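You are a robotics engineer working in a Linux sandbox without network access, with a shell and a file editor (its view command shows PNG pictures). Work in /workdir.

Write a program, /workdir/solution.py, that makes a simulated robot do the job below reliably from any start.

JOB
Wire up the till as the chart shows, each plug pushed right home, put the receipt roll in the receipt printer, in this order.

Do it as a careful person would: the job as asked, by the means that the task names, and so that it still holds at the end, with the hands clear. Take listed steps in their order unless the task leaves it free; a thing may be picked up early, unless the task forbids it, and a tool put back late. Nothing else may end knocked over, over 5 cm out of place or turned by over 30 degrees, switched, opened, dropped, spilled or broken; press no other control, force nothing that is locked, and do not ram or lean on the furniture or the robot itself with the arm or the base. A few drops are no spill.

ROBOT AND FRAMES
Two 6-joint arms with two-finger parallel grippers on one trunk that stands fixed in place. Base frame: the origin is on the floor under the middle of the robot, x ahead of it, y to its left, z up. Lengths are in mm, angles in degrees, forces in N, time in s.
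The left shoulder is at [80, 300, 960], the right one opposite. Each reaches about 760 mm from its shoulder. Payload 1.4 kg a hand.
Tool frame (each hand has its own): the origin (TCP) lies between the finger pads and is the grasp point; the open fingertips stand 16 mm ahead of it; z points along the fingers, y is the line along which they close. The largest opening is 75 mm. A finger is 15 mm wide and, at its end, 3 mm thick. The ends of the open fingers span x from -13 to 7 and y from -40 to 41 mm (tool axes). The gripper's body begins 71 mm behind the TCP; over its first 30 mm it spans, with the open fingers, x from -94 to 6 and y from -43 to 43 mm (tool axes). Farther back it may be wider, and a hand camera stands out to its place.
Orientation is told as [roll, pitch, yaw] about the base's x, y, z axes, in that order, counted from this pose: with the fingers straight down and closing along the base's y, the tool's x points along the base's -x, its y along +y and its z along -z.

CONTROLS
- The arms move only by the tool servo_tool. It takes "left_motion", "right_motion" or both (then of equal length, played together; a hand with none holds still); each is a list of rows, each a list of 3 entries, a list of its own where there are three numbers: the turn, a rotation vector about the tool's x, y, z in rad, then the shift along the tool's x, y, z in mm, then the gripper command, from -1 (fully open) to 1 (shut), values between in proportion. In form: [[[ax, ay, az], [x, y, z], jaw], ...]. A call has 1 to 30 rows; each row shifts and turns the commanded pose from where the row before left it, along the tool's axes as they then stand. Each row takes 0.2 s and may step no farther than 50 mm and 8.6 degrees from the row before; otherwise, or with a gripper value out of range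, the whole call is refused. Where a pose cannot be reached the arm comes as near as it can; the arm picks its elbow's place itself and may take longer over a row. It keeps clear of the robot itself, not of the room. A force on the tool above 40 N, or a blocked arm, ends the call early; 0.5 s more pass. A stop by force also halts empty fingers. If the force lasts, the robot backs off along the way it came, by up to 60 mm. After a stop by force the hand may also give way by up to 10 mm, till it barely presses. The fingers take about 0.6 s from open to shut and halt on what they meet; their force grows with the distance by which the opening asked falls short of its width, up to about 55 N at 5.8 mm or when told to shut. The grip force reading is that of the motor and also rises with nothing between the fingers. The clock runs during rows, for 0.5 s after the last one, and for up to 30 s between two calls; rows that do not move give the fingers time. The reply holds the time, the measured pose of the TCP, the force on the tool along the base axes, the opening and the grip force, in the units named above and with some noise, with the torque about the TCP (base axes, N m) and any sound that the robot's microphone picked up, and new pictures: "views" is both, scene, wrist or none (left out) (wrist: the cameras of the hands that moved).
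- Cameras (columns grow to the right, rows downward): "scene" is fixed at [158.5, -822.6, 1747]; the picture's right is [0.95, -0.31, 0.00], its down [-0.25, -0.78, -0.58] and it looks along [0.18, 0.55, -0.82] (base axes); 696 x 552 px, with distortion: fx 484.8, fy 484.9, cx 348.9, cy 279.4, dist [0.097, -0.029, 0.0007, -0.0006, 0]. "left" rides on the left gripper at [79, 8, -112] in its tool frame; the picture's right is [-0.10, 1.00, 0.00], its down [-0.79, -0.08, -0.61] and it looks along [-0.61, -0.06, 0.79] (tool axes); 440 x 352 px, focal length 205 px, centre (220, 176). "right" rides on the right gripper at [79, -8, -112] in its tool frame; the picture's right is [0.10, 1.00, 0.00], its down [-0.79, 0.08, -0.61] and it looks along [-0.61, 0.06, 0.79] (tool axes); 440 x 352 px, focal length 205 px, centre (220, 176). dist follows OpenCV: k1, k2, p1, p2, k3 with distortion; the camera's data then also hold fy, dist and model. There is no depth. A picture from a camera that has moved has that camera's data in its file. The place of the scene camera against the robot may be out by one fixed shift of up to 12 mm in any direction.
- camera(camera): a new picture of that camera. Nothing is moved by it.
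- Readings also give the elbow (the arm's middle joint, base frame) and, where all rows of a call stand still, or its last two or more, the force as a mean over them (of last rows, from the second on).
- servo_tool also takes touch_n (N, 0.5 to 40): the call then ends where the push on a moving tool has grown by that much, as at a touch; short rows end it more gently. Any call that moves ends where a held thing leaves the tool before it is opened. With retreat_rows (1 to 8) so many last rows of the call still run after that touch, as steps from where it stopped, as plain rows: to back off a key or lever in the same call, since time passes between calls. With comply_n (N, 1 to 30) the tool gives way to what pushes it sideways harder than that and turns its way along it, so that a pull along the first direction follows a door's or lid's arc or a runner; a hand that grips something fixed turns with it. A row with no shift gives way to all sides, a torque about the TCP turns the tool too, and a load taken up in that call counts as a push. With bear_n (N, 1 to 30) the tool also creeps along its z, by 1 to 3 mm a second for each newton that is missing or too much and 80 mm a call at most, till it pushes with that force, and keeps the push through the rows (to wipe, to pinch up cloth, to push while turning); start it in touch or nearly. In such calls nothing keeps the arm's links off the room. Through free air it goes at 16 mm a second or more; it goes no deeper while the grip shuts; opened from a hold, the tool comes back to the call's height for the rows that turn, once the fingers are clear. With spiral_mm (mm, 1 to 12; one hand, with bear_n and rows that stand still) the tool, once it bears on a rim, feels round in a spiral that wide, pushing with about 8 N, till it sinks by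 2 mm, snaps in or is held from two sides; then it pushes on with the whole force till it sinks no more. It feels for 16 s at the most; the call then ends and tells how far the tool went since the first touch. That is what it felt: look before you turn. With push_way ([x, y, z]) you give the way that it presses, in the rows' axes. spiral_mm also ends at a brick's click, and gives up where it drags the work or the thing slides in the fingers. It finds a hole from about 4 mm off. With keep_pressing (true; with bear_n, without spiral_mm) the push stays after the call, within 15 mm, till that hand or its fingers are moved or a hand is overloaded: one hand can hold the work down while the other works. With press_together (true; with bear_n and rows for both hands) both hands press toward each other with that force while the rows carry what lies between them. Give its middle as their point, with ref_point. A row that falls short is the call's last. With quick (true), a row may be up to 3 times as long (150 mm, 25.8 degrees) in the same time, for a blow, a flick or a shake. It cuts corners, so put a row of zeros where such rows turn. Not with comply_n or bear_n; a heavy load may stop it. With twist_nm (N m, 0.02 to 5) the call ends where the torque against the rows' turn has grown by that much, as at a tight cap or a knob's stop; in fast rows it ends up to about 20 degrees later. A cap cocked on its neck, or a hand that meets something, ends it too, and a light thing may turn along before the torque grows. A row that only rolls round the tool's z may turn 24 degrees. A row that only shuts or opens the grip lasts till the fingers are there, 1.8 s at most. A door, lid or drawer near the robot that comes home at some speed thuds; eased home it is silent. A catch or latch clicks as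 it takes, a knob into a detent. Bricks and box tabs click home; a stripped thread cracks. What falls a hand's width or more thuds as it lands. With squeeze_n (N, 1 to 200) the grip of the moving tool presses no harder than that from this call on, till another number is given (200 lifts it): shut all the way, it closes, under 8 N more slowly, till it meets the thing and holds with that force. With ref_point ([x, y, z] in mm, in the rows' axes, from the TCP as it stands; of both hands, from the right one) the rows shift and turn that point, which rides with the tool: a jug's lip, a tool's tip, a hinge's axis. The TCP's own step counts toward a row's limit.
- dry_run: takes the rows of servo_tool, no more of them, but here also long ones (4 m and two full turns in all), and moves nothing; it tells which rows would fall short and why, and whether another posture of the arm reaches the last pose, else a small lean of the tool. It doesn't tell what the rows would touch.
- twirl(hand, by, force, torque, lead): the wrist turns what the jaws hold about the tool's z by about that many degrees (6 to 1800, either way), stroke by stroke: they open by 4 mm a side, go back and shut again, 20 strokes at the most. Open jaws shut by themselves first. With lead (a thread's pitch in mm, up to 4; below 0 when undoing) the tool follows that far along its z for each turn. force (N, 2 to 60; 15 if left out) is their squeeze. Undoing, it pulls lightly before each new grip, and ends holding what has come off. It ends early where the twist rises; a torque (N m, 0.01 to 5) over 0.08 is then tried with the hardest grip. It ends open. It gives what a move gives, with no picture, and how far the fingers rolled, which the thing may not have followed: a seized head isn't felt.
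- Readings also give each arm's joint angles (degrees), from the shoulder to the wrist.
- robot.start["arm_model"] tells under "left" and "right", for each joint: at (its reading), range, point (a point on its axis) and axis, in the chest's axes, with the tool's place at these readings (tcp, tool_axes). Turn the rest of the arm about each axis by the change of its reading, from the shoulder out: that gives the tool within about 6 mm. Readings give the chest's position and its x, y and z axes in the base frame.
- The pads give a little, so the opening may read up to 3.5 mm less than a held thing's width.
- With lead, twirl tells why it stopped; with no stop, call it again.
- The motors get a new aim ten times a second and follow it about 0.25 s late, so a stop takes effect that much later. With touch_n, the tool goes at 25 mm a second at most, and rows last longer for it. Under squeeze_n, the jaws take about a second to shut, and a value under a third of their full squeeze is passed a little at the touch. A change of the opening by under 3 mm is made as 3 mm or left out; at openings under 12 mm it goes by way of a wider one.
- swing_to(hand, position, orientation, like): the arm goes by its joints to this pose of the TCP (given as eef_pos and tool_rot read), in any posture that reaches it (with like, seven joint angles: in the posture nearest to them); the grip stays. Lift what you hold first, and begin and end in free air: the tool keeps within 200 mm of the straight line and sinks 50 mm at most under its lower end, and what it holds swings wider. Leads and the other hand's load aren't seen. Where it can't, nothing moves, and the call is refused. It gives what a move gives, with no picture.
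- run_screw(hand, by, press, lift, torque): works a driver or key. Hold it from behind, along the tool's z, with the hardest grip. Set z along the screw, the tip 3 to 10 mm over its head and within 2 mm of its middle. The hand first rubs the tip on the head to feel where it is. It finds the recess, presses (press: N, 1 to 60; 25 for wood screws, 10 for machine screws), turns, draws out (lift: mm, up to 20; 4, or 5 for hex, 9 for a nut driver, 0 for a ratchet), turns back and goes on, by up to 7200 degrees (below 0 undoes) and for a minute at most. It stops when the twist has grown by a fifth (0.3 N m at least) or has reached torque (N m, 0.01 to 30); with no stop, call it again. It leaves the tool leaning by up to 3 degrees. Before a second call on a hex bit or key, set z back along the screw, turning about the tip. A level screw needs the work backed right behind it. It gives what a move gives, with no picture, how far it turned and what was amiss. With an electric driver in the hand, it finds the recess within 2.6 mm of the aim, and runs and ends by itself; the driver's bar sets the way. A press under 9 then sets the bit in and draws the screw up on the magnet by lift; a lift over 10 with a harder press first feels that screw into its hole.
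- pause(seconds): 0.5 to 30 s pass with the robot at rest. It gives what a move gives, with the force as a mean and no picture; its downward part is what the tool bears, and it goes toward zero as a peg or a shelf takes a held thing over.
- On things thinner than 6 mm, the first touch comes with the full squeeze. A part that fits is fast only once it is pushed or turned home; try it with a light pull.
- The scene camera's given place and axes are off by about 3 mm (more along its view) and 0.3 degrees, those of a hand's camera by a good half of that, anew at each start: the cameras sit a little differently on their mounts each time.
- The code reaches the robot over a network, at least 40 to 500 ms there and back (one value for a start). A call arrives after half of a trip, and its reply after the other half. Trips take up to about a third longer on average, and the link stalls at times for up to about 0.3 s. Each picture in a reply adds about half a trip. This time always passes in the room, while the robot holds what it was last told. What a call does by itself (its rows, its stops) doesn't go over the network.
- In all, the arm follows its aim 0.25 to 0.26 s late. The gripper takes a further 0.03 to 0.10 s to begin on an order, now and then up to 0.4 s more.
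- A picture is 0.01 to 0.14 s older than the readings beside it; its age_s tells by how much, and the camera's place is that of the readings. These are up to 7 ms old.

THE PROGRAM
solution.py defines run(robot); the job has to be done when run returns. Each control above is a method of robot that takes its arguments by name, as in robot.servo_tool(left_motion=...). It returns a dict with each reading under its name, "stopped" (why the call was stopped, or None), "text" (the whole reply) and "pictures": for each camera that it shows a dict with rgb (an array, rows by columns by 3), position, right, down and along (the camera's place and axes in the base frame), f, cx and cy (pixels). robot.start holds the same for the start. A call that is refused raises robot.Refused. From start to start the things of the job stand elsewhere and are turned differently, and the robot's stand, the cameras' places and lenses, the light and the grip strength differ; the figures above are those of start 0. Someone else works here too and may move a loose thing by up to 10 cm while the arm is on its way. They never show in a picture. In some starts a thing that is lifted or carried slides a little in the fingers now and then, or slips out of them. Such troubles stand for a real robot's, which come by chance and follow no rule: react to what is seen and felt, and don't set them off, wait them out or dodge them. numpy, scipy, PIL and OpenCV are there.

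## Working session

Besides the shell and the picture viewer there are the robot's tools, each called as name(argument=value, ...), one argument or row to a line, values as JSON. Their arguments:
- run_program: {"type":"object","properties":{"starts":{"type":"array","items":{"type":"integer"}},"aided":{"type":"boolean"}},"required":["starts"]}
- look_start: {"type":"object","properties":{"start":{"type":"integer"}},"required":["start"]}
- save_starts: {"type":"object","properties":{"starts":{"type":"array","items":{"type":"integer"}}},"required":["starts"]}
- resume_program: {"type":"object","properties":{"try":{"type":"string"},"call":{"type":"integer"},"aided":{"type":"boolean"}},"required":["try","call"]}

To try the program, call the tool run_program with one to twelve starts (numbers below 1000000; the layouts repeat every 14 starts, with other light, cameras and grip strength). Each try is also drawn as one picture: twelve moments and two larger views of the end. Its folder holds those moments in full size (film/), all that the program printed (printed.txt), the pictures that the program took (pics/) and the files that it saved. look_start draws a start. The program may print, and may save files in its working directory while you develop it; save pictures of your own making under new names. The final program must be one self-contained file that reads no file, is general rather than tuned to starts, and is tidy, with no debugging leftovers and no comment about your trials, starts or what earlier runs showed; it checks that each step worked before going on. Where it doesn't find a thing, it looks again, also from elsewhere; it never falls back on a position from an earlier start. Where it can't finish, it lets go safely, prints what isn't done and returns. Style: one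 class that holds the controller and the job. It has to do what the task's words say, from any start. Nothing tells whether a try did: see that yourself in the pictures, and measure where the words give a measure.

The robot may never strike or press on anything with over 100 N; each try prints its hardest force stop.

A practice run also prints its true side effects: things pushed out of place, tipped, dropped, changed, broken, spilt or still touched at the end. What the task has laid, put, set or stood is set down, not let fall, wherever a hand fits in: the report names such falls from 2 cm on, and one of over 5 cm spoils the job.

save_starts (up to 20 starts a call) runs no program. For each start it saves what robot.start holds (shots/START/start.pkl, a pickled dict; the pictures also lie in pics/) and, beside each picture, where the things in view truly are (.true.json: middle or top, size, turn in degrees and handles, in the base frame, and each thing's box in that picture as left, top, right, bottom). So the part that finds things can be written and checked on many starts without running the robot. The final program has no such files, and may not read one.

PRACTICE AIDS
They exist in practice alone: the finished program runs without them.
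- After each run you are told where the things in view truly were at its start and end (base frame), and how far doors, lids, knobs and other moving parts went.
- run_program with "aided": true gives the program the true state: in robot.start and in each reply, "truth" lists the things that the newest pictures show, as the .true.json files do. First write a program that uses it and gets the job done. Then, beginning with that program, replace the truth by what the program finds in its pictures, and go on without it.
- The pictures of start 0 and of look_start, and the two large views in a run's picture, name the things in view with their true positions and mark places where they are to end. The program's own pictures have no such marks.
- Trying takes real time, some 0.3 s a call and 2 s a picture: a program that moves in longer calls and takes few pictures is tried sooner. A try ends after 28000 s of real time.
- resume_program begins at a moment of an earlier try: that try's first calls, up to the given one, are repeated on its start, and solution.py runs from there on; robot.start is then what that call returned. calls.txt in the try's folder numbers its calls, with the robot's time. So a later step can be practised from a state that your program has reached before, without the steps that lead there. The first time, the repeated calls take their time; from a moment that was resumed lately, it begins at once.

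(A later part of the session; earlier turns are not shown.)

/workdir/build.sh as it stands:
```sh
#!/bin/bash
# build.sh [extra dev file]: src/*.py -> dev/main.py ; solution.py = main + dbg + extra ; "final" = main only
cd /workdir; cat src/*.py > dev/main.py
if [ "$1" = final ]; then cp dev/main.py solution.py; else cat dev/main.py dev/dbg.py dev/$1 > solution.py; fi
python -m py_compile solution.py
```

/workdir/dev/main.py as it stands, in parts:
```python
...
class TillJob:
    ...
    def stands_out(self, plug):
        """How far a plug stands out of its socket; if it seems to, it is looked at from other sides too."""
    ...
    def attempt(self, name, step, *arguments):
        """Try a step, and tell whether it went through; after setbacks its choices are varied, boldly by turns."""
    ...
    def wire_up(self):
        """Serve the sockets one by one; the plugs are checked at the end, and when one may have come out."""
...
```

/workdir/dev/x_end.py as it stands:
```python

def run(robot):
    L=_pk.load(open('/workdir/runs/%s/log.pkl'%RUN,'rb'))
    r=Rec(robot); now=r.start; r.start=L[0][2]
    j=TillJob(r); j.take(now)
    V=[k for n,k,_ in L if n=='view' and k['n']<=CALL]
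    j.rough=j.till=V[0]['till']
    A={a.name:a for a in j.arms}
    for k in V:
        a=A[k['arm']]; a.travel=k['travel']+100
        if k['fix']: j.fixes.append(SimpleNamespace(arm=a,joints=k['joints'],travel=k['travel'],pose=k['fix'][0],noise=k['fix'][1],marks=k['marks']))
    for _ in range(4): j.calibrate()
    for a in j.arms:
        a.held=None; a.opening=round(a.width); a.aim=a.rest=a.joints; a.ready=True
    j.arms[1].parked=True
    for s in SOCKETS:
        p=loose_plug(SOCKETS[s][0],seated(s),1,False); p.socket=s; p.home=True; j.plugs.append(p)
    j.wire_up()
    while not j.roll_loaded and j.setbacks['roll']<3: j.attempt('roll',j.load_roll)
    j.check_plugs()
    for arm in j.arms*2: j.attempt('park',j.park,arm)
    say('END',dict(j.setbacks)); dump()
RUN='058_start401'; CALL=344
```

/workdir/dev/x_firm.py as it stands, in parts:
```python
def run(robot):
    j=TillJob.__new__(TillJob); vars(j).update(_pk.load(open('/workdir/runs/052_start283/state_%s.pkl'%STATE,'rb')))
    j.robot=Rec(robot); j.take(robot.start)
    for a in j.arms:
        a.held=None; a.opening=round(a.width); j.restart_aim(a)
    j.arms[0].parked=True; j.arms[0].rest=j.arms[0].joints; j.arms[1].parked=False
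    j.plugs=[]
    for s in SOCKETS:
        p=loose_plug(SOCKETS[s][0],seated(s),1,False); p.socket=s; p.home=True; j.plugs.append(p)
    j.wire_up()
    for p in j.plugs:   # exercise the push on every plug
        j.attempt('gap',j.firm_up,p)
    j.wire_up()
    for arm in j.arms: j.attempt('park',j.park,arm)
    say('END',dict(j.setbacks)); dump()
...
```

```bash
cd /workdir && python - <<'EOF'
s=open('dev/x_end.py').read()
a=s.index("    j.wire_up()"); b=s.index("    for arm in j.arms*2")
s=s[:a]+"""    for p in j.plugs:
        if p.socket in FORCE:
            p.gap=j.stands_out(p); j.attempt('gap',j.firm_up,p); j.stands_out(p)
"""+s[b:]+"FORCE=('card reader','scanner')\n"
open('dev/x_force.py','w').write(s)
EOF
./build.sh x_force.py
```

```text
(no output)
```

resume_program(
  try="058_start401",
  call=344,
)

```text
start 401: the program ran to its end; ended at 1093 s after 54 calls; force stops 0; side effects: none; picture: runs/061_start401/film.png
truly, at the start (base frame, mm): white lead middle [303.0, 418.0, 744.0]; white plug middle [393.0, 269.0, 746.0], turned -146.0 degrees; yellow lead middle [284.0, 453.0, 743.0]; yellow plug middle [433.0, 362.0, 747.0], turned -122.0 degrees; yellow plug middle [136.0, 546.0, 747.0], turned 55.0 degrees; red lead middle [571.0, 170.0, 743.0]; red plug middle [447.0, 295.0, 747.0], turned 45.0 degrees; red plug middle [694.0, 46.0, 747.0], turned -135.0 degrees; green lead middle [472.0, 138.0, 743.0]; green plug middle [339.0, 250.0, 745.0], turned 50.0 degrees; green plug middle [605.0, 27.0, 745.0], turned -130.0 degrees; blue lead middle [573.0, 72.0, 743.0]; blue plug middle [471.0, 214.0, 745.0], turned 34.0 degrees; blue plug middle [664.0, -74.0, 745.0], turned -146.0 degrees; receipt roll middle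 [159.0, 619.0, 769.0], turned 45.0 degrees
truly, at the end (base frame, mm): white lead middle [282.0, 445.0, 789.0]; white plug middle [243.0, 575.0, 770.0], turned -44.0 degrees; white plug middle [409.0, 409.0, 842.0], turned -46.0 degrees; yellow lead middle [317.0, 385.0, 800.0]; yellow plug middle [446.0, 375.0, 843.0], turned -45.0 degrees; yellow plug middle [319.0, 502.0, 780.0], turned -45.0 degrees; red lead middle [439.0, 251.0, 789.0]; red plug middle [480.0, 339.0, 843.0], turned -45.0 degrees; red plug middle [523.0, 297.0, 780.0], turned -45.0 degrees; green lead middle [499.0, 195.0, 806.0]; green plug middle [623.0, 194.0, 780.0], turned -49.0 degrees; green plug middle [515.0, 303.0, 843.0], turned -45.0 degrees; blue lead middle [569.0, 149.0, 792.0]; blue plug middle [702.0, 116.0, 780.0], turned -47.0 degrees; blue plug middle [551.0, 268.0, 843.0], turned -45.0 degrees; receipt roll middle [159.0, 619.0, 769.0], turned 45.0 degrees
```

```bash
cd /workdir && grep -v "  look" runs/061_start401/dbg.txt | cut -c1-160 | head -60
```

```text
   2   out card reader 1.22 1.00
   4   out card reader 1.39 0.82
   6   out card reader 0.84 0.96
   6 !! firm_up card reader 0.84
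   6 WORK gap : l green (-16 -305 40 / 0) (t43 l0 k0 r22 s-3 u0)
  16   picked w 16.10 prior [8.6 0.0 -4.4 0.3 -3.9 0.0]
  17   press 8 [11.8 1.0 -0.4]
  18   press 15 [12.4 1.3 -0.2]
  19   press 21 [12.8 1.1 -0.2]
  20   press 25 [12.8 1.3 -0.3]
  24   out card reader 1.03 1.00
  26   out card reader 1.78 0.90
  28   out card reader 1.29 0.96
  30   out scanner 1.16 0.96
  32   out scanner 0.89 0.90
  34   out scanner 0.72 0.85
  34 !! firm_up scanner 0.72
  34 WORK gap : l blue (-16 -415 40 / 0) (t48.5 l-30 k0 r22 s-3 u0)
  45   picked w 18.60 prior [8.2 0.0 -5.7 30.6 1.1 0.0]
  46   press 8 [6.0 2.9 2.1]
  47   press 15 [6.9 3.0 2.1]
  48   press 21 [7.2 2.9 2.3]
  49   press 25 [7.2 3.0 1.9]
  53   out scanner 0.75 0.94
  54 END {}
```

```bash
cd /workdir && ./build.sh final && wc -l solution.py && awk 'length>120' solution.py | head && python dev/unused.py | head -20 && grep -n "open(\|pickle\|imwrite\|dbg\|truth\|TODO" solution.py | head
```

```text
2072 solution.py
['__init__']
attrs never read set()
ns never read set()
```

```bash
cd /workdir && sed -n 1,420p solution.py
```

```text
"""Wire up the till as its chart shows, then put the receipt roll in the printer.

Lengths are in mm. Poses are 4 x 4 matrices, given in the till's frame unless named otherwise:
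its origin is on the table under the till's POWER socket, x points into the devices, y to the
left and z up. A plug's own x points along its nose, from the middle of its body.
"""
from collections import Counter, namedtuple
from contextlib import suppress
from itertools import islice, product
from types import SimpleNamespace

import cv2
import numpy as np
from scipy.linalg import block_diag
from scipy.spatial.transform import Rotation
from scipy.special import ndtr

# ---------------------------------------------------------------- what the things are like

TABLE_HEIGHT, TABLE_FRONT = 740.0, -240.0
LIGHT, DARK = (170, 175, 175), (42, 43, 47)
PAINT = {"white": (225, 225, 220), "yellow": (225, 185, 25), "red": (185, 40, 40),
         "green": (35, 130, 60), "blue": (38, 88, 195)}
HOLE = {"white": (5.5, 5.5), "yellow": (12.8, 8.8), "red": (12.8, 8.8), "green": (13, 5.4), "blue": (13, 5.4)}

# The chart joins the two sockets of each colour. Name: colour, place, shade of the face.
SOCKETS = {
    "till POWER": ("white", np.array([0, -0.4, 103]), LIGHT),
    "till PRINTER": ("yellow", np.array([0, -50.2, 103]), LIGHT),
    "till DRAWER": ("red", np.array([0, -100, 103]), LIGHT),
    "till CARDS": ("green", np.array([0, -149.8, 103]), LIGHT),
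    "till SCANNER": ("blue", np.array([0, -199.6, 103]), LIGHT),
    "power supply": ("white", np.array([0, 235, 30]), DARK),
    "receipt printer": ("yellow", np.array([0, 130, 40]), DARK),
    "cash drawer": ("red", np.array([0, -160, 40]), DARK),
    "card reader": ("green", np.array([0, -305, 40]), LIGHT),
    "scanner": ("blue", np.array([0, -415, 40]), DARK),
}

# Outer boxes of the bolted-down devices: low corner, high corner, shade.
DEVICES = {
    "power supply": ((0, 200, 0), (110, 270, 58), DARK),
    "receipt printer": ((0, 72, 0), (160, 188, 74), DARK),
    "cash drawer": ((0, -240, 0), (330, 40, 80), DARK),
    "till": ((0, -235, 80), (135, 35, 146), LIGHT),
    "card reader": ((0, -342, 0), (125, -266, 68), LIGHT),
    "scanner": ((0, -458, 0), (90, -372, 80), DARK),
    "scanner's head": ((15, -458, 80), (90, -372, 150), DARK),
}
# The screen and the chart, the power supply's switch, the wall, and the table less a skin that fingertips may touch.
BACKGROUND = [((200, -240, 0), (500, 500, 450)), ((5, 270, 15), (40, 303, 45)),
              ((-300, 490, -740), (500, 900, 900)), ((TABLE_FRONT, -900, -99), (500, 490, -5))]

# A plug's body: length, width, height and edge radius; then the length of its nose.
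PLUG = {"white": (32, 13, 13, 2.0, 9), "yellow": (32, 16, 14, 2.0, 12), "red": (32, 16, 14, 2.0, 12),
        "green": (31, 17, 11, 1.5, 8.5), "blue": (31, 17, 11, 1.5, 8.5)}
SLEEVE, LEAD_LENGTH = 11.0, 300.0
ROLL_RADIUS, ROLL_WIDTH = 23.5, 57.0
BAY = np.array([54.0, 130.3, 63.5])  # the middle of a roll that lies in the printer

# ---------------------------------------------------------------- what the hand is like

# Corners of a finger in the tool frame, with y counted outward from its inner face.
FINGER = np.array([(7.5, 0, 14.5), (0, 0, 16.3), (-17, 0, 1), (-45, 0, -40), (-58, 0, -70), (14, 0, -70),
                   (7.5, 3, 14.5), (0, 3, 16.3), (14, 22, -70), (14, 22, -55), (-58, 22, -70)], float)
PAD = np.array([2.0, 0.0, 8.0])  # the middle of the patch with which the fingertips hold a plug
GRIPPER_ROW = 236  # a hand camera's picture shows only the gripper from this row on
FULL_OPENING, WRIST_RADIUS = 75.0, 68.0
ARMS_APART = 140.0  # the least distance between the middle lines of the two arms
# Boxes in the base frame round the slab that bears the arms, and round their feet.
TRUNK = np.array([((-80, -435, 770), (157, 435, 845)),
                  ((45, 265, 845), (115, 335, 1000)), ((45, -335, 845), (115, -265, 1000))])

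# How far off these may be: the till's first guessed pose; then, for each arm, its joints' zeros,
# its stand and its camera's mount. What is left of a joint's error drifts with posture, or is play.
ERROR_SPREAD = np.array([25, 25, 1.5, 0.1, 0.1, 5] + 2 * ([3] * 6 + [1.5] * 3 + [1.5] * 3 + [0.25] * 3))
DRIFT, PLAY = 0.25, 0.12

# ---------------------------------------------------------------- geometry

FINGERS_DOWN = np.diag([-1.0, 1.0, -1.0])


def frame(position=(0, 0, 0), axes=np.eye(3)):
    pose = np.eye(4)
    pose[:3, :3], pose[:3, 3] = axes, position
    return pose


def inverse(pose):
    return frame(-pose[:3, 3] @ pose[:3, :3], pose[:3, :3].T)


def carry(pose, points):
    return np.asarray(points) @ pose[:3, :3].T + pose[:3, 3]


def shifted(pose, shift):
    return frame(pose[:3, 3] + shift, pose[:3, :3])


def turn(vector):
    """The rotation matrix of a rotation vector in radians."""
    return cv2.Rodrigues(np.array(vector, float))[0]


def turn_vector(axes):
    return Rotation.from_matrix(axes).as_rotvec()


def euler(roll=0.0, pitch=0.0, yaw=0.0):
    return Rotation.from_euler("xyz", [roll, pitch, yaw], degrees=True).as_matrix()


def heading(pose):
    return np.degrees(np.arctan2(pose[1, 0], pose[0, 0]))


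def distance(pose, other):
    return np.linalg.norm(pose[:3, 3] - other[:3, 3])


def nudged(pose, step):
    """The pose shifted by step[:3] and turned about its origin by step[3:] degrees."""
    return frame(pose[:3, 3] + step[:3], turn(np.radians(step[3:])) @ pose[:3, :3])


def difference(goal, pose):
    """The step that nudges pose onto goal."""
    return np.r_[goal[:3, 3] - pose[:3, 3], np.degrees(turn_vector(goal[:3, :3] @ pose[:3, :3].T))]


def between(start, goal, shift, angle):
    """Evenly spaced poses after start up to goal, at most shift mm and angle degrees apart."""
    step = difference(goal, start)
    count = max(1, int(np.ceil(max(np.linalg.norm(step[:3]) / shift, np.linalg.norm(step[3:]) / angle))))
    return [nudged(start, step * (i + 1) / count) for i in range(count)]


def spread(*deviations):
    """The covariance of independent errors."""
    return np.diag(np.square(deviations, dtype=float))


def lattice(*axes):
    return np.stack(np.meshgrid(*axes, indexing="ij"), -1).astype(float)


def box_distance(points, low, high):
    """Signed distance of the points from a box."""
    outside = np.maximum(np.subtract(low, points), np.subtract(points, high))
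    return np.linalg.norm(np.maximum(outside, 0), axis=-1) + np.minimum(outside.max(-1), 0)


def linkage(arm, joints):
    """The tool's pose in the base frame at these joint angles, with each joint's axis and a point on it."""
    axes, shift, hinges, points = np.eye(3), np.zeros(3), [], []
    for axis, point, angle in zip(arm.axes, arm.points, np.radians(joints - arm.zero)):
        hinges.append(axes @ axis)
        points.append(axes @ point + shift)
        step = turn(axis * angle)
        shift, axes = shift + axes @ (point - step @ point), axes @ step
    return frame(shift, axes) @ arm.tool, np.array(hinges), np.array(points)


def skeleton(arm, joints):
    """The tool's pose, and points along the upper arm, the forearm, the wrist and the hand, in the base frame."""
    tool, _, points = linkage(arm, joints)
    corners = np.vstack([points[1:5], carry(tool, (-43, 0, -100))])
    return tool, np.linspace(corners[:-1], corners[1:], 8, axis=1)


def forward(arm, joints):
    """The tool's pose at these joint angles, and its change with each angle (per degree)."""
    pose, hinges, points = linkage(arm, joints)
    return pose, np.vstack([np.radians(np.cross(hinges, pose[:3, 3] - points)).T, hinges.T])


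def solve_joints(arm, goal, joints, limits=(-360, 360)):
    """Joint angles near the given ones for a tool pose in the base frame, and the miss that remains."""
    scale = np.array([1, 1, 1, 3, 3, 3.0])
    for _ in range(25):
        pose, jacobian = forward(arm, joints)
        miss, jacobian = difference(goal, pose) * scale, jacobian * scale[:, None]
        if np.abs(miss).max() < 0.003:
            break
        step = np.linalg.solve(jacobian.T @ jacobian + 0.01 * np.eye(6), jacobian.T @ miss)
        joints = np.clip(joints + step * min(1, 25 / np.abs(step).max()), *limits)
    return joints, np.linalg.norm(miss)


def hand_axes(yaw=0.0, tilt=0.0, lean=0.0):
    """The hand's axes with its fingers tilted forward, then leant to the left, then turned."""
    return euler(lean, 0, yaw) @ euler(pitch=-tilt) @ FINGERS_DOWN


def finger_corners(opening):
    """The corners of the two fingers in the tool frame."""
    return np.array([(FINGER + [0, opening / 2, 0]) * [1, side, 1] for side in (1, -1)])


def hand_balls(opening):
    """Centres and radii of balls that outline the hand, with its wrist and its camera, in the tool frame."""
    corners = finger_corners(opening)
    edges = [np.linspace(corners[:, a], corners[:, b], 6)
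             for a, b in ((2, 3), (3, 4), (0, 5), (6, 9), (7, 10), (1, 2), (8, 10))]
    body = lattice(np.linspace(-94, 10, 9), np.linspace(-46, 46, 3), [-71, -101])
    rack = lattice(np.linspace(-94, -76, 5), [-30, 0, 30], [-51])
    points = np.vstack([np.reshape(part, (-1, 3)) for part in (edges, body, rack)])
    round_parts = [(-43, 0, -130, 36), (-43, 0, -170, 45), (-43, 0, -235, 48),
                   (82, 0, -116, 24), (55, 0, -114, 10), (30, 0, -114, 10)]
    return np.vstack([np.c_[points, np.zeros(len(points))], round_parts])


def ball_distance(pose, balls, boxes):
    """The least distance between some balls, given in the frame of this pose, and some boxes."""
    return (box_distance(carry(pose, balls[:, :3])[:, None], boxes[:, 0], boxes[:, 1]) - balls[:, 3:]).min()


def roll_of(pose):
    """How far a plug is tipped about its length, from -90 to 90 degrees."""
    return (np.degrees(np.arctan2(pose[2, 1], pose[2, 2])) + 90) % 180 - 90


def on_side(pose):
    return abs(roll_of(pose)) > 55


def girth(kind, pose):
    """How wide and how high a plug or the roll is as it lies at this pose."""
    if kind == "roll":
        return ROLL_WIDTH, 2 * ROLL_RADIUS
    return PLUG[kind][2:0:-1] if on_side(pose) else PLUG[kind][1:3]


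def lying(kind, x, y, yaw, roll=0.0):
    """The pose of a plug on the table."""
    axes, (_, width, height, radius, _) = euler(roll, 0, yaw), PLUG[kind]
    return frame((x, y, abs(axes[2, 1:]) @ [width / 2 - radius, height / 2 - radius] + radius), axes)


def is_loose(pose):
    """Whether a plug lies on the table, rather than sits in a socket."""
    return pose[2, 3] < 25


def grip_pose(kind, pose, grip):
    """The hand's pose for a grip on a plug or the roll at this pose.

    On the table, the fingertips go right down, and as far to one side of the plug as to the other."""
    axes = euler(yaw=heading(pose)) @ hand_axes(grip.skew, grip.tilt, grip.lean)
    hand = frame(carry(pose, (grip.slide, 0, 0)) - axes @ PAD, axes)
    if kind == "roll" or not is_loose(pose):
        return shifted(hand, [0, 0, grip.lift])
    aside = euler(yaw=heading(pose) + grip.skew)[:, 1] * (FINGER[1] - PAD)[2] * np.sin(np.radians(grip.lean))
    lowest = carry(hand, finger_corners(girth(kind, pose)[0] + grip.room))[..., 2].min()
    table = max(-0.5, pose[2, 3] - lying(kind, 0, 0, 0, roll_of(pose))[2, 3])
    return shifted(hand, [0, 0, table + grip.lift - lowest] - aside)


def clamped(hand, pose):
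    """How a thing at this pose sits in the tool frame once the fingers have shut on it; a loose plug lines up."""
    held = inverse(hand) @ pose
    across = held[:3, 1 + abs(held[1, 1:3]).argmax()]
    swing = np.cross(across * np.sign(across[1]), [0, 1, 0]) * is_loose(pose)
    swing = swing / np.sinc(np.arcsin(np.linalg.norm(swing)) / np.pi)
    return frame(held[:3, 3] * [1, 0, 1], turn(swing) @ held[:3, :3])


def breadth(kind, held):
    """How far apart the fingers stand on a plug that sits like this in the tool frame."""
    _, width, height, radius, _ = PLUG[kind]
    return abs(held[1, 1:3]) @ [width - 2 * radius, height - 2 * radius] + 2 * radius


def tip_of(kind, pose):
    """The tip of the nose of a plug at this pose."""
    length, _, _, _, nose = PLUG[kind]
    return carry(pose, (length / 2 + nose, 0, 0))


def seated(socket, depth=None, offset=(0, 0), pitch=0.0):
    """The pose of a plug that is home in a socket, or has its nose so deep in it and that far off it in y and z."""
    colour, place, _ = SOCKETS[socket]
    length, _, _, _, nose = PLUG[colour]
    tip = frame(place + [nose if depth is None else depth, *offset], euler(pitch=pitch))
    return tip @ frame((-length / 2 - nose, 0, 0))


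def loop_of(colour):
    """The box round a lead that hangs between its two sockets."""
    low, high = sorted(place[1] for paint, place, _ in SOCKETS.values() if paint == colour)
    return np.array([(-45 - 0.45 * np.sqrt(LEAD_LENGTH ** 2 - (high - low) ** 2), low - 35, -20), (0, high + 35, 105)])


# ---------------------------------------------------------------- pictures
# A view is a picture with its camera's pose and a mask of the pixels that are free of the robot.


def make_view(picture):
    axes = np.column_stack([picture["right"], picture["down"], picture["along"]])
    return SimpleNamespace(
        image=picture["rgb"].astype(np.float32), free=np.ones(picture["rgb"].shape[:2], np.float32),
        pose=frame(picture["position"], Rotation.from_matrix(axes).as_matrix()),
        focal=np.array([picture["f"], picture.get("fy", picture["f"])], float),
        centre=np.array([picture["cx"], picture["cy"]]) - 0.5, distortion=picture.get("dist", (0, 0))[:2])


def project(view, points, camera=None):
    """The pixels at which points appear, for the view's own camera pose unless another is given."""
    local = carry(inverse(view.pose if camera is None else camera), points)
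    plane = local[..., :2] / np.maximum(local[..., 2:], 1)
    square = np.minimum((plane ** 2).sum(-1, keepdims=True), 2)
    return plane * (1 + view.distortion[0] * square + view.distortion[1] * square ** 2) * view.focal + view.centre


def sample(image, pixels):
    pixels = np.clip(pixels, -9, 9999).astype(np.float32)
    return cv2.remap(image, pixels[..., 0], pixels[..., 1], cv2.INTER_LINEAR)


def blurred(image, sigma):
    return cv2.GaussianBlur(image.astype(np.float32), (0, 0), sigma)


def cover(mask, pixels, margin):
    """Clear the mask over the convex hull of these pixels."""
    hull = cv2.convexHull(np.clip(pixels, -3000, 3000).round().astype(np.int32))
    cv2.fillConvexPoly(mask, hull, 0)
    cv2.polylines(mask, [hull], True, 0, 2 * margin + 1)


def hidden(points, eye, boxes):
    """Which points have one of the boxes between them and the eye."""
    way = eye - points
    way = np.where(np.abs(way) < 1e-6, 1e-6, way)
    result = np.zeros(points.shape[:-1], bool)
    for low, high, *_ in boxes:
        a, b = (low - points) / way, (high - points) / way
        enter, leave = np.minimum(a, b).max(-1), np.maximum(a, b).min(-1)
        result |= (enter < leave) & (leave > 1e-3) & (enter < 1)
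    return result


def rough_places(views):
    """Likely poses of the till in the base frame, best first, from the pattern of dark, light and table."""
    table = lattice([-150, -90, -45, -14, 20, 60, 110], np.r_[-560:440:30], [0]).reshape(-1, 3)
    points = [table[np.min([box_distance(table, *box[:2]) for box in DEVICES.values()], 0) > 8]]
    looks = [(0.2, 1.0)] * len(points[0])
    for low, high, shade in DEVICES.values():
        for axis, place in ((2, high[2] + 1), (0, low[0] - 1), (1, low[1] - 1), (1, high[1] + 1)):
            spans = [np.linspace(a + 12, b - 12, max(2, int((b - a) / 32))) for a, b in zip(low, high)]
            spans[0] = spans[0][spans[0] < 170]
            spans[axis] = [place]
            points.append(lattice(*spans).reshape(-1, 3))
            looks += [(1.0 if shade == LIGHT else -1.0, 0.0)] * len(points[-1])
    points, looks = np.vstack(points), np.float32(looks)
    logs = [np.log(blurred(view.image, 2) + 8) for view in views]
    features = [np.dstack([log.mean(2), np.clip(log[..., 2] - log[..., 0], -0.05, 0.5), view.free])
                for log, view in zip(logs, views)]

    def match(view, feature, origins, axes):
        shown = ~hidden(points, (view.pose[:3, 3] - origins.mean(0)) @ axes, DEVICES.values())
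        seen = sample(feature, project(view, origins[:, None] + points[shown] @ axes.T))
        weight = (seen[..., 2] > 0.99) + np.float32(1e-6)
        total, score = weight.sum(1), 0
        for channel in range(2):
            a, b = (v - ((v * weight).sum(1) / total)[:, None] for v in (seen[..., channel], looks[shown, channel]))
            score += (a * b * weight).sum(1) / np.sqrt((a * a * weight).sum(1) * (b * b * weight).sum(1) + 1e-6)
        return score * np.minimum(total / 150, 1)

    def best(xs, ys, yaws):
        origins = lattice(xs, ys, [TABLE_HEIGHT]).reshape(-1, 3)
        scores = [sum(match(*pair, origins, euler(yaw=yaw)) for pair in zip(views, features)) for yaw in yaws]
        return sorted(((s.max(), *origins[s.argmax(), :2], yaw) for s, yaw in zip(scores, yaws)), reverse=True)

    rough = [place for y in range(-500, 600, 200)
             for place in best(np.r_[250:750:25], np.r_[y - 100:y + 100:25], np.r_[-60:61:5])]
    places = []
    for _, x, y, yaw in sorted(rough, reverse=True):
        if len(places) < 4 and all(np.hypot(x - p[1], y - p[2]) + 8 * abs(yaw - p[3]) > 120 for p in places):
            places.append(best(x + np.r_[-25:26:5], y + np.r_[-25:26:5], yaw + np.r_[-5:6])[0])
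    return [frame((x, y, TABLE_HEIGHT), euler(yaw=yaw)) for _, x, y, yaw in sorted(places, reverse=True)]


# ---------------------------------------------------------------- the camera's pose from the sockets' marks


def draw_mark(name, y, z, blur):
    """The look of a socket with its painted frame and label at these places on its face."""
    colour, _, shade = SOCKETS[name]

    def patch(width, height, up=0.0):
        return ((ndtr((y + width / 2) / blur[0]) - ndtr((y - width / 2) / blur[0]))
                * (ndtr((z - up + height / 2) / blur[1]) - ndtr((z - up - height / 2) / blur[1])))[..., None]

    ink = (25, 25, 25) if colour in ("white", "yellow") else (230, 230, 230)
    face, paint, ink, rim, hole = (np.array([shade, PAINT[colour], ink, (105,) * 3, (22,) * 3]) / 255) ** 2.2
    width, height = HOLE[colour]
    light = (face + (patch(30.85, 23.75) - patch(28.35, 21.25) + patch(45.75, 11.95, 20.5)) * (paint - face)
             + patch(41, 7, 20.5) * 0.3 * (ink - paint)
             + patch(width + 1.5, height + 1.5) * (rim - face) + patch(width, height) * (hole - rim))
    return np.maximum(light, 1e-4) ** (1 / 2.2)


def footprint(view, camera, place):
    """How far a pixel reaches along y and z on the devices' faces at this place."""
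    if carry(inverse(camera), place)[2] < 50 or camera[0, 3] > -30:
        return np.full(2, np.inf)
    pixels = project(view, place + np.array([(0, 0, 0), (0, 1, 0), (0, 0, 1)]), camera)
    return np.linalg.norm(np.linalg.pinv((pixels[1:] - pixels[0]).T), axis=1)


def spot_mark(view, name, reach):
    """The pixel of a socket, sought within reach mm of where it should be, or None."""
    place = SOCKETS[name][1]
    size = footprint(view, view.pose, place)
    if size.max() > 3.5:
        return None
    points = lattice([0], np.r_[-24 - reach:25 + reach], np.r_[-15 - reach:29 + reach])[0]
```

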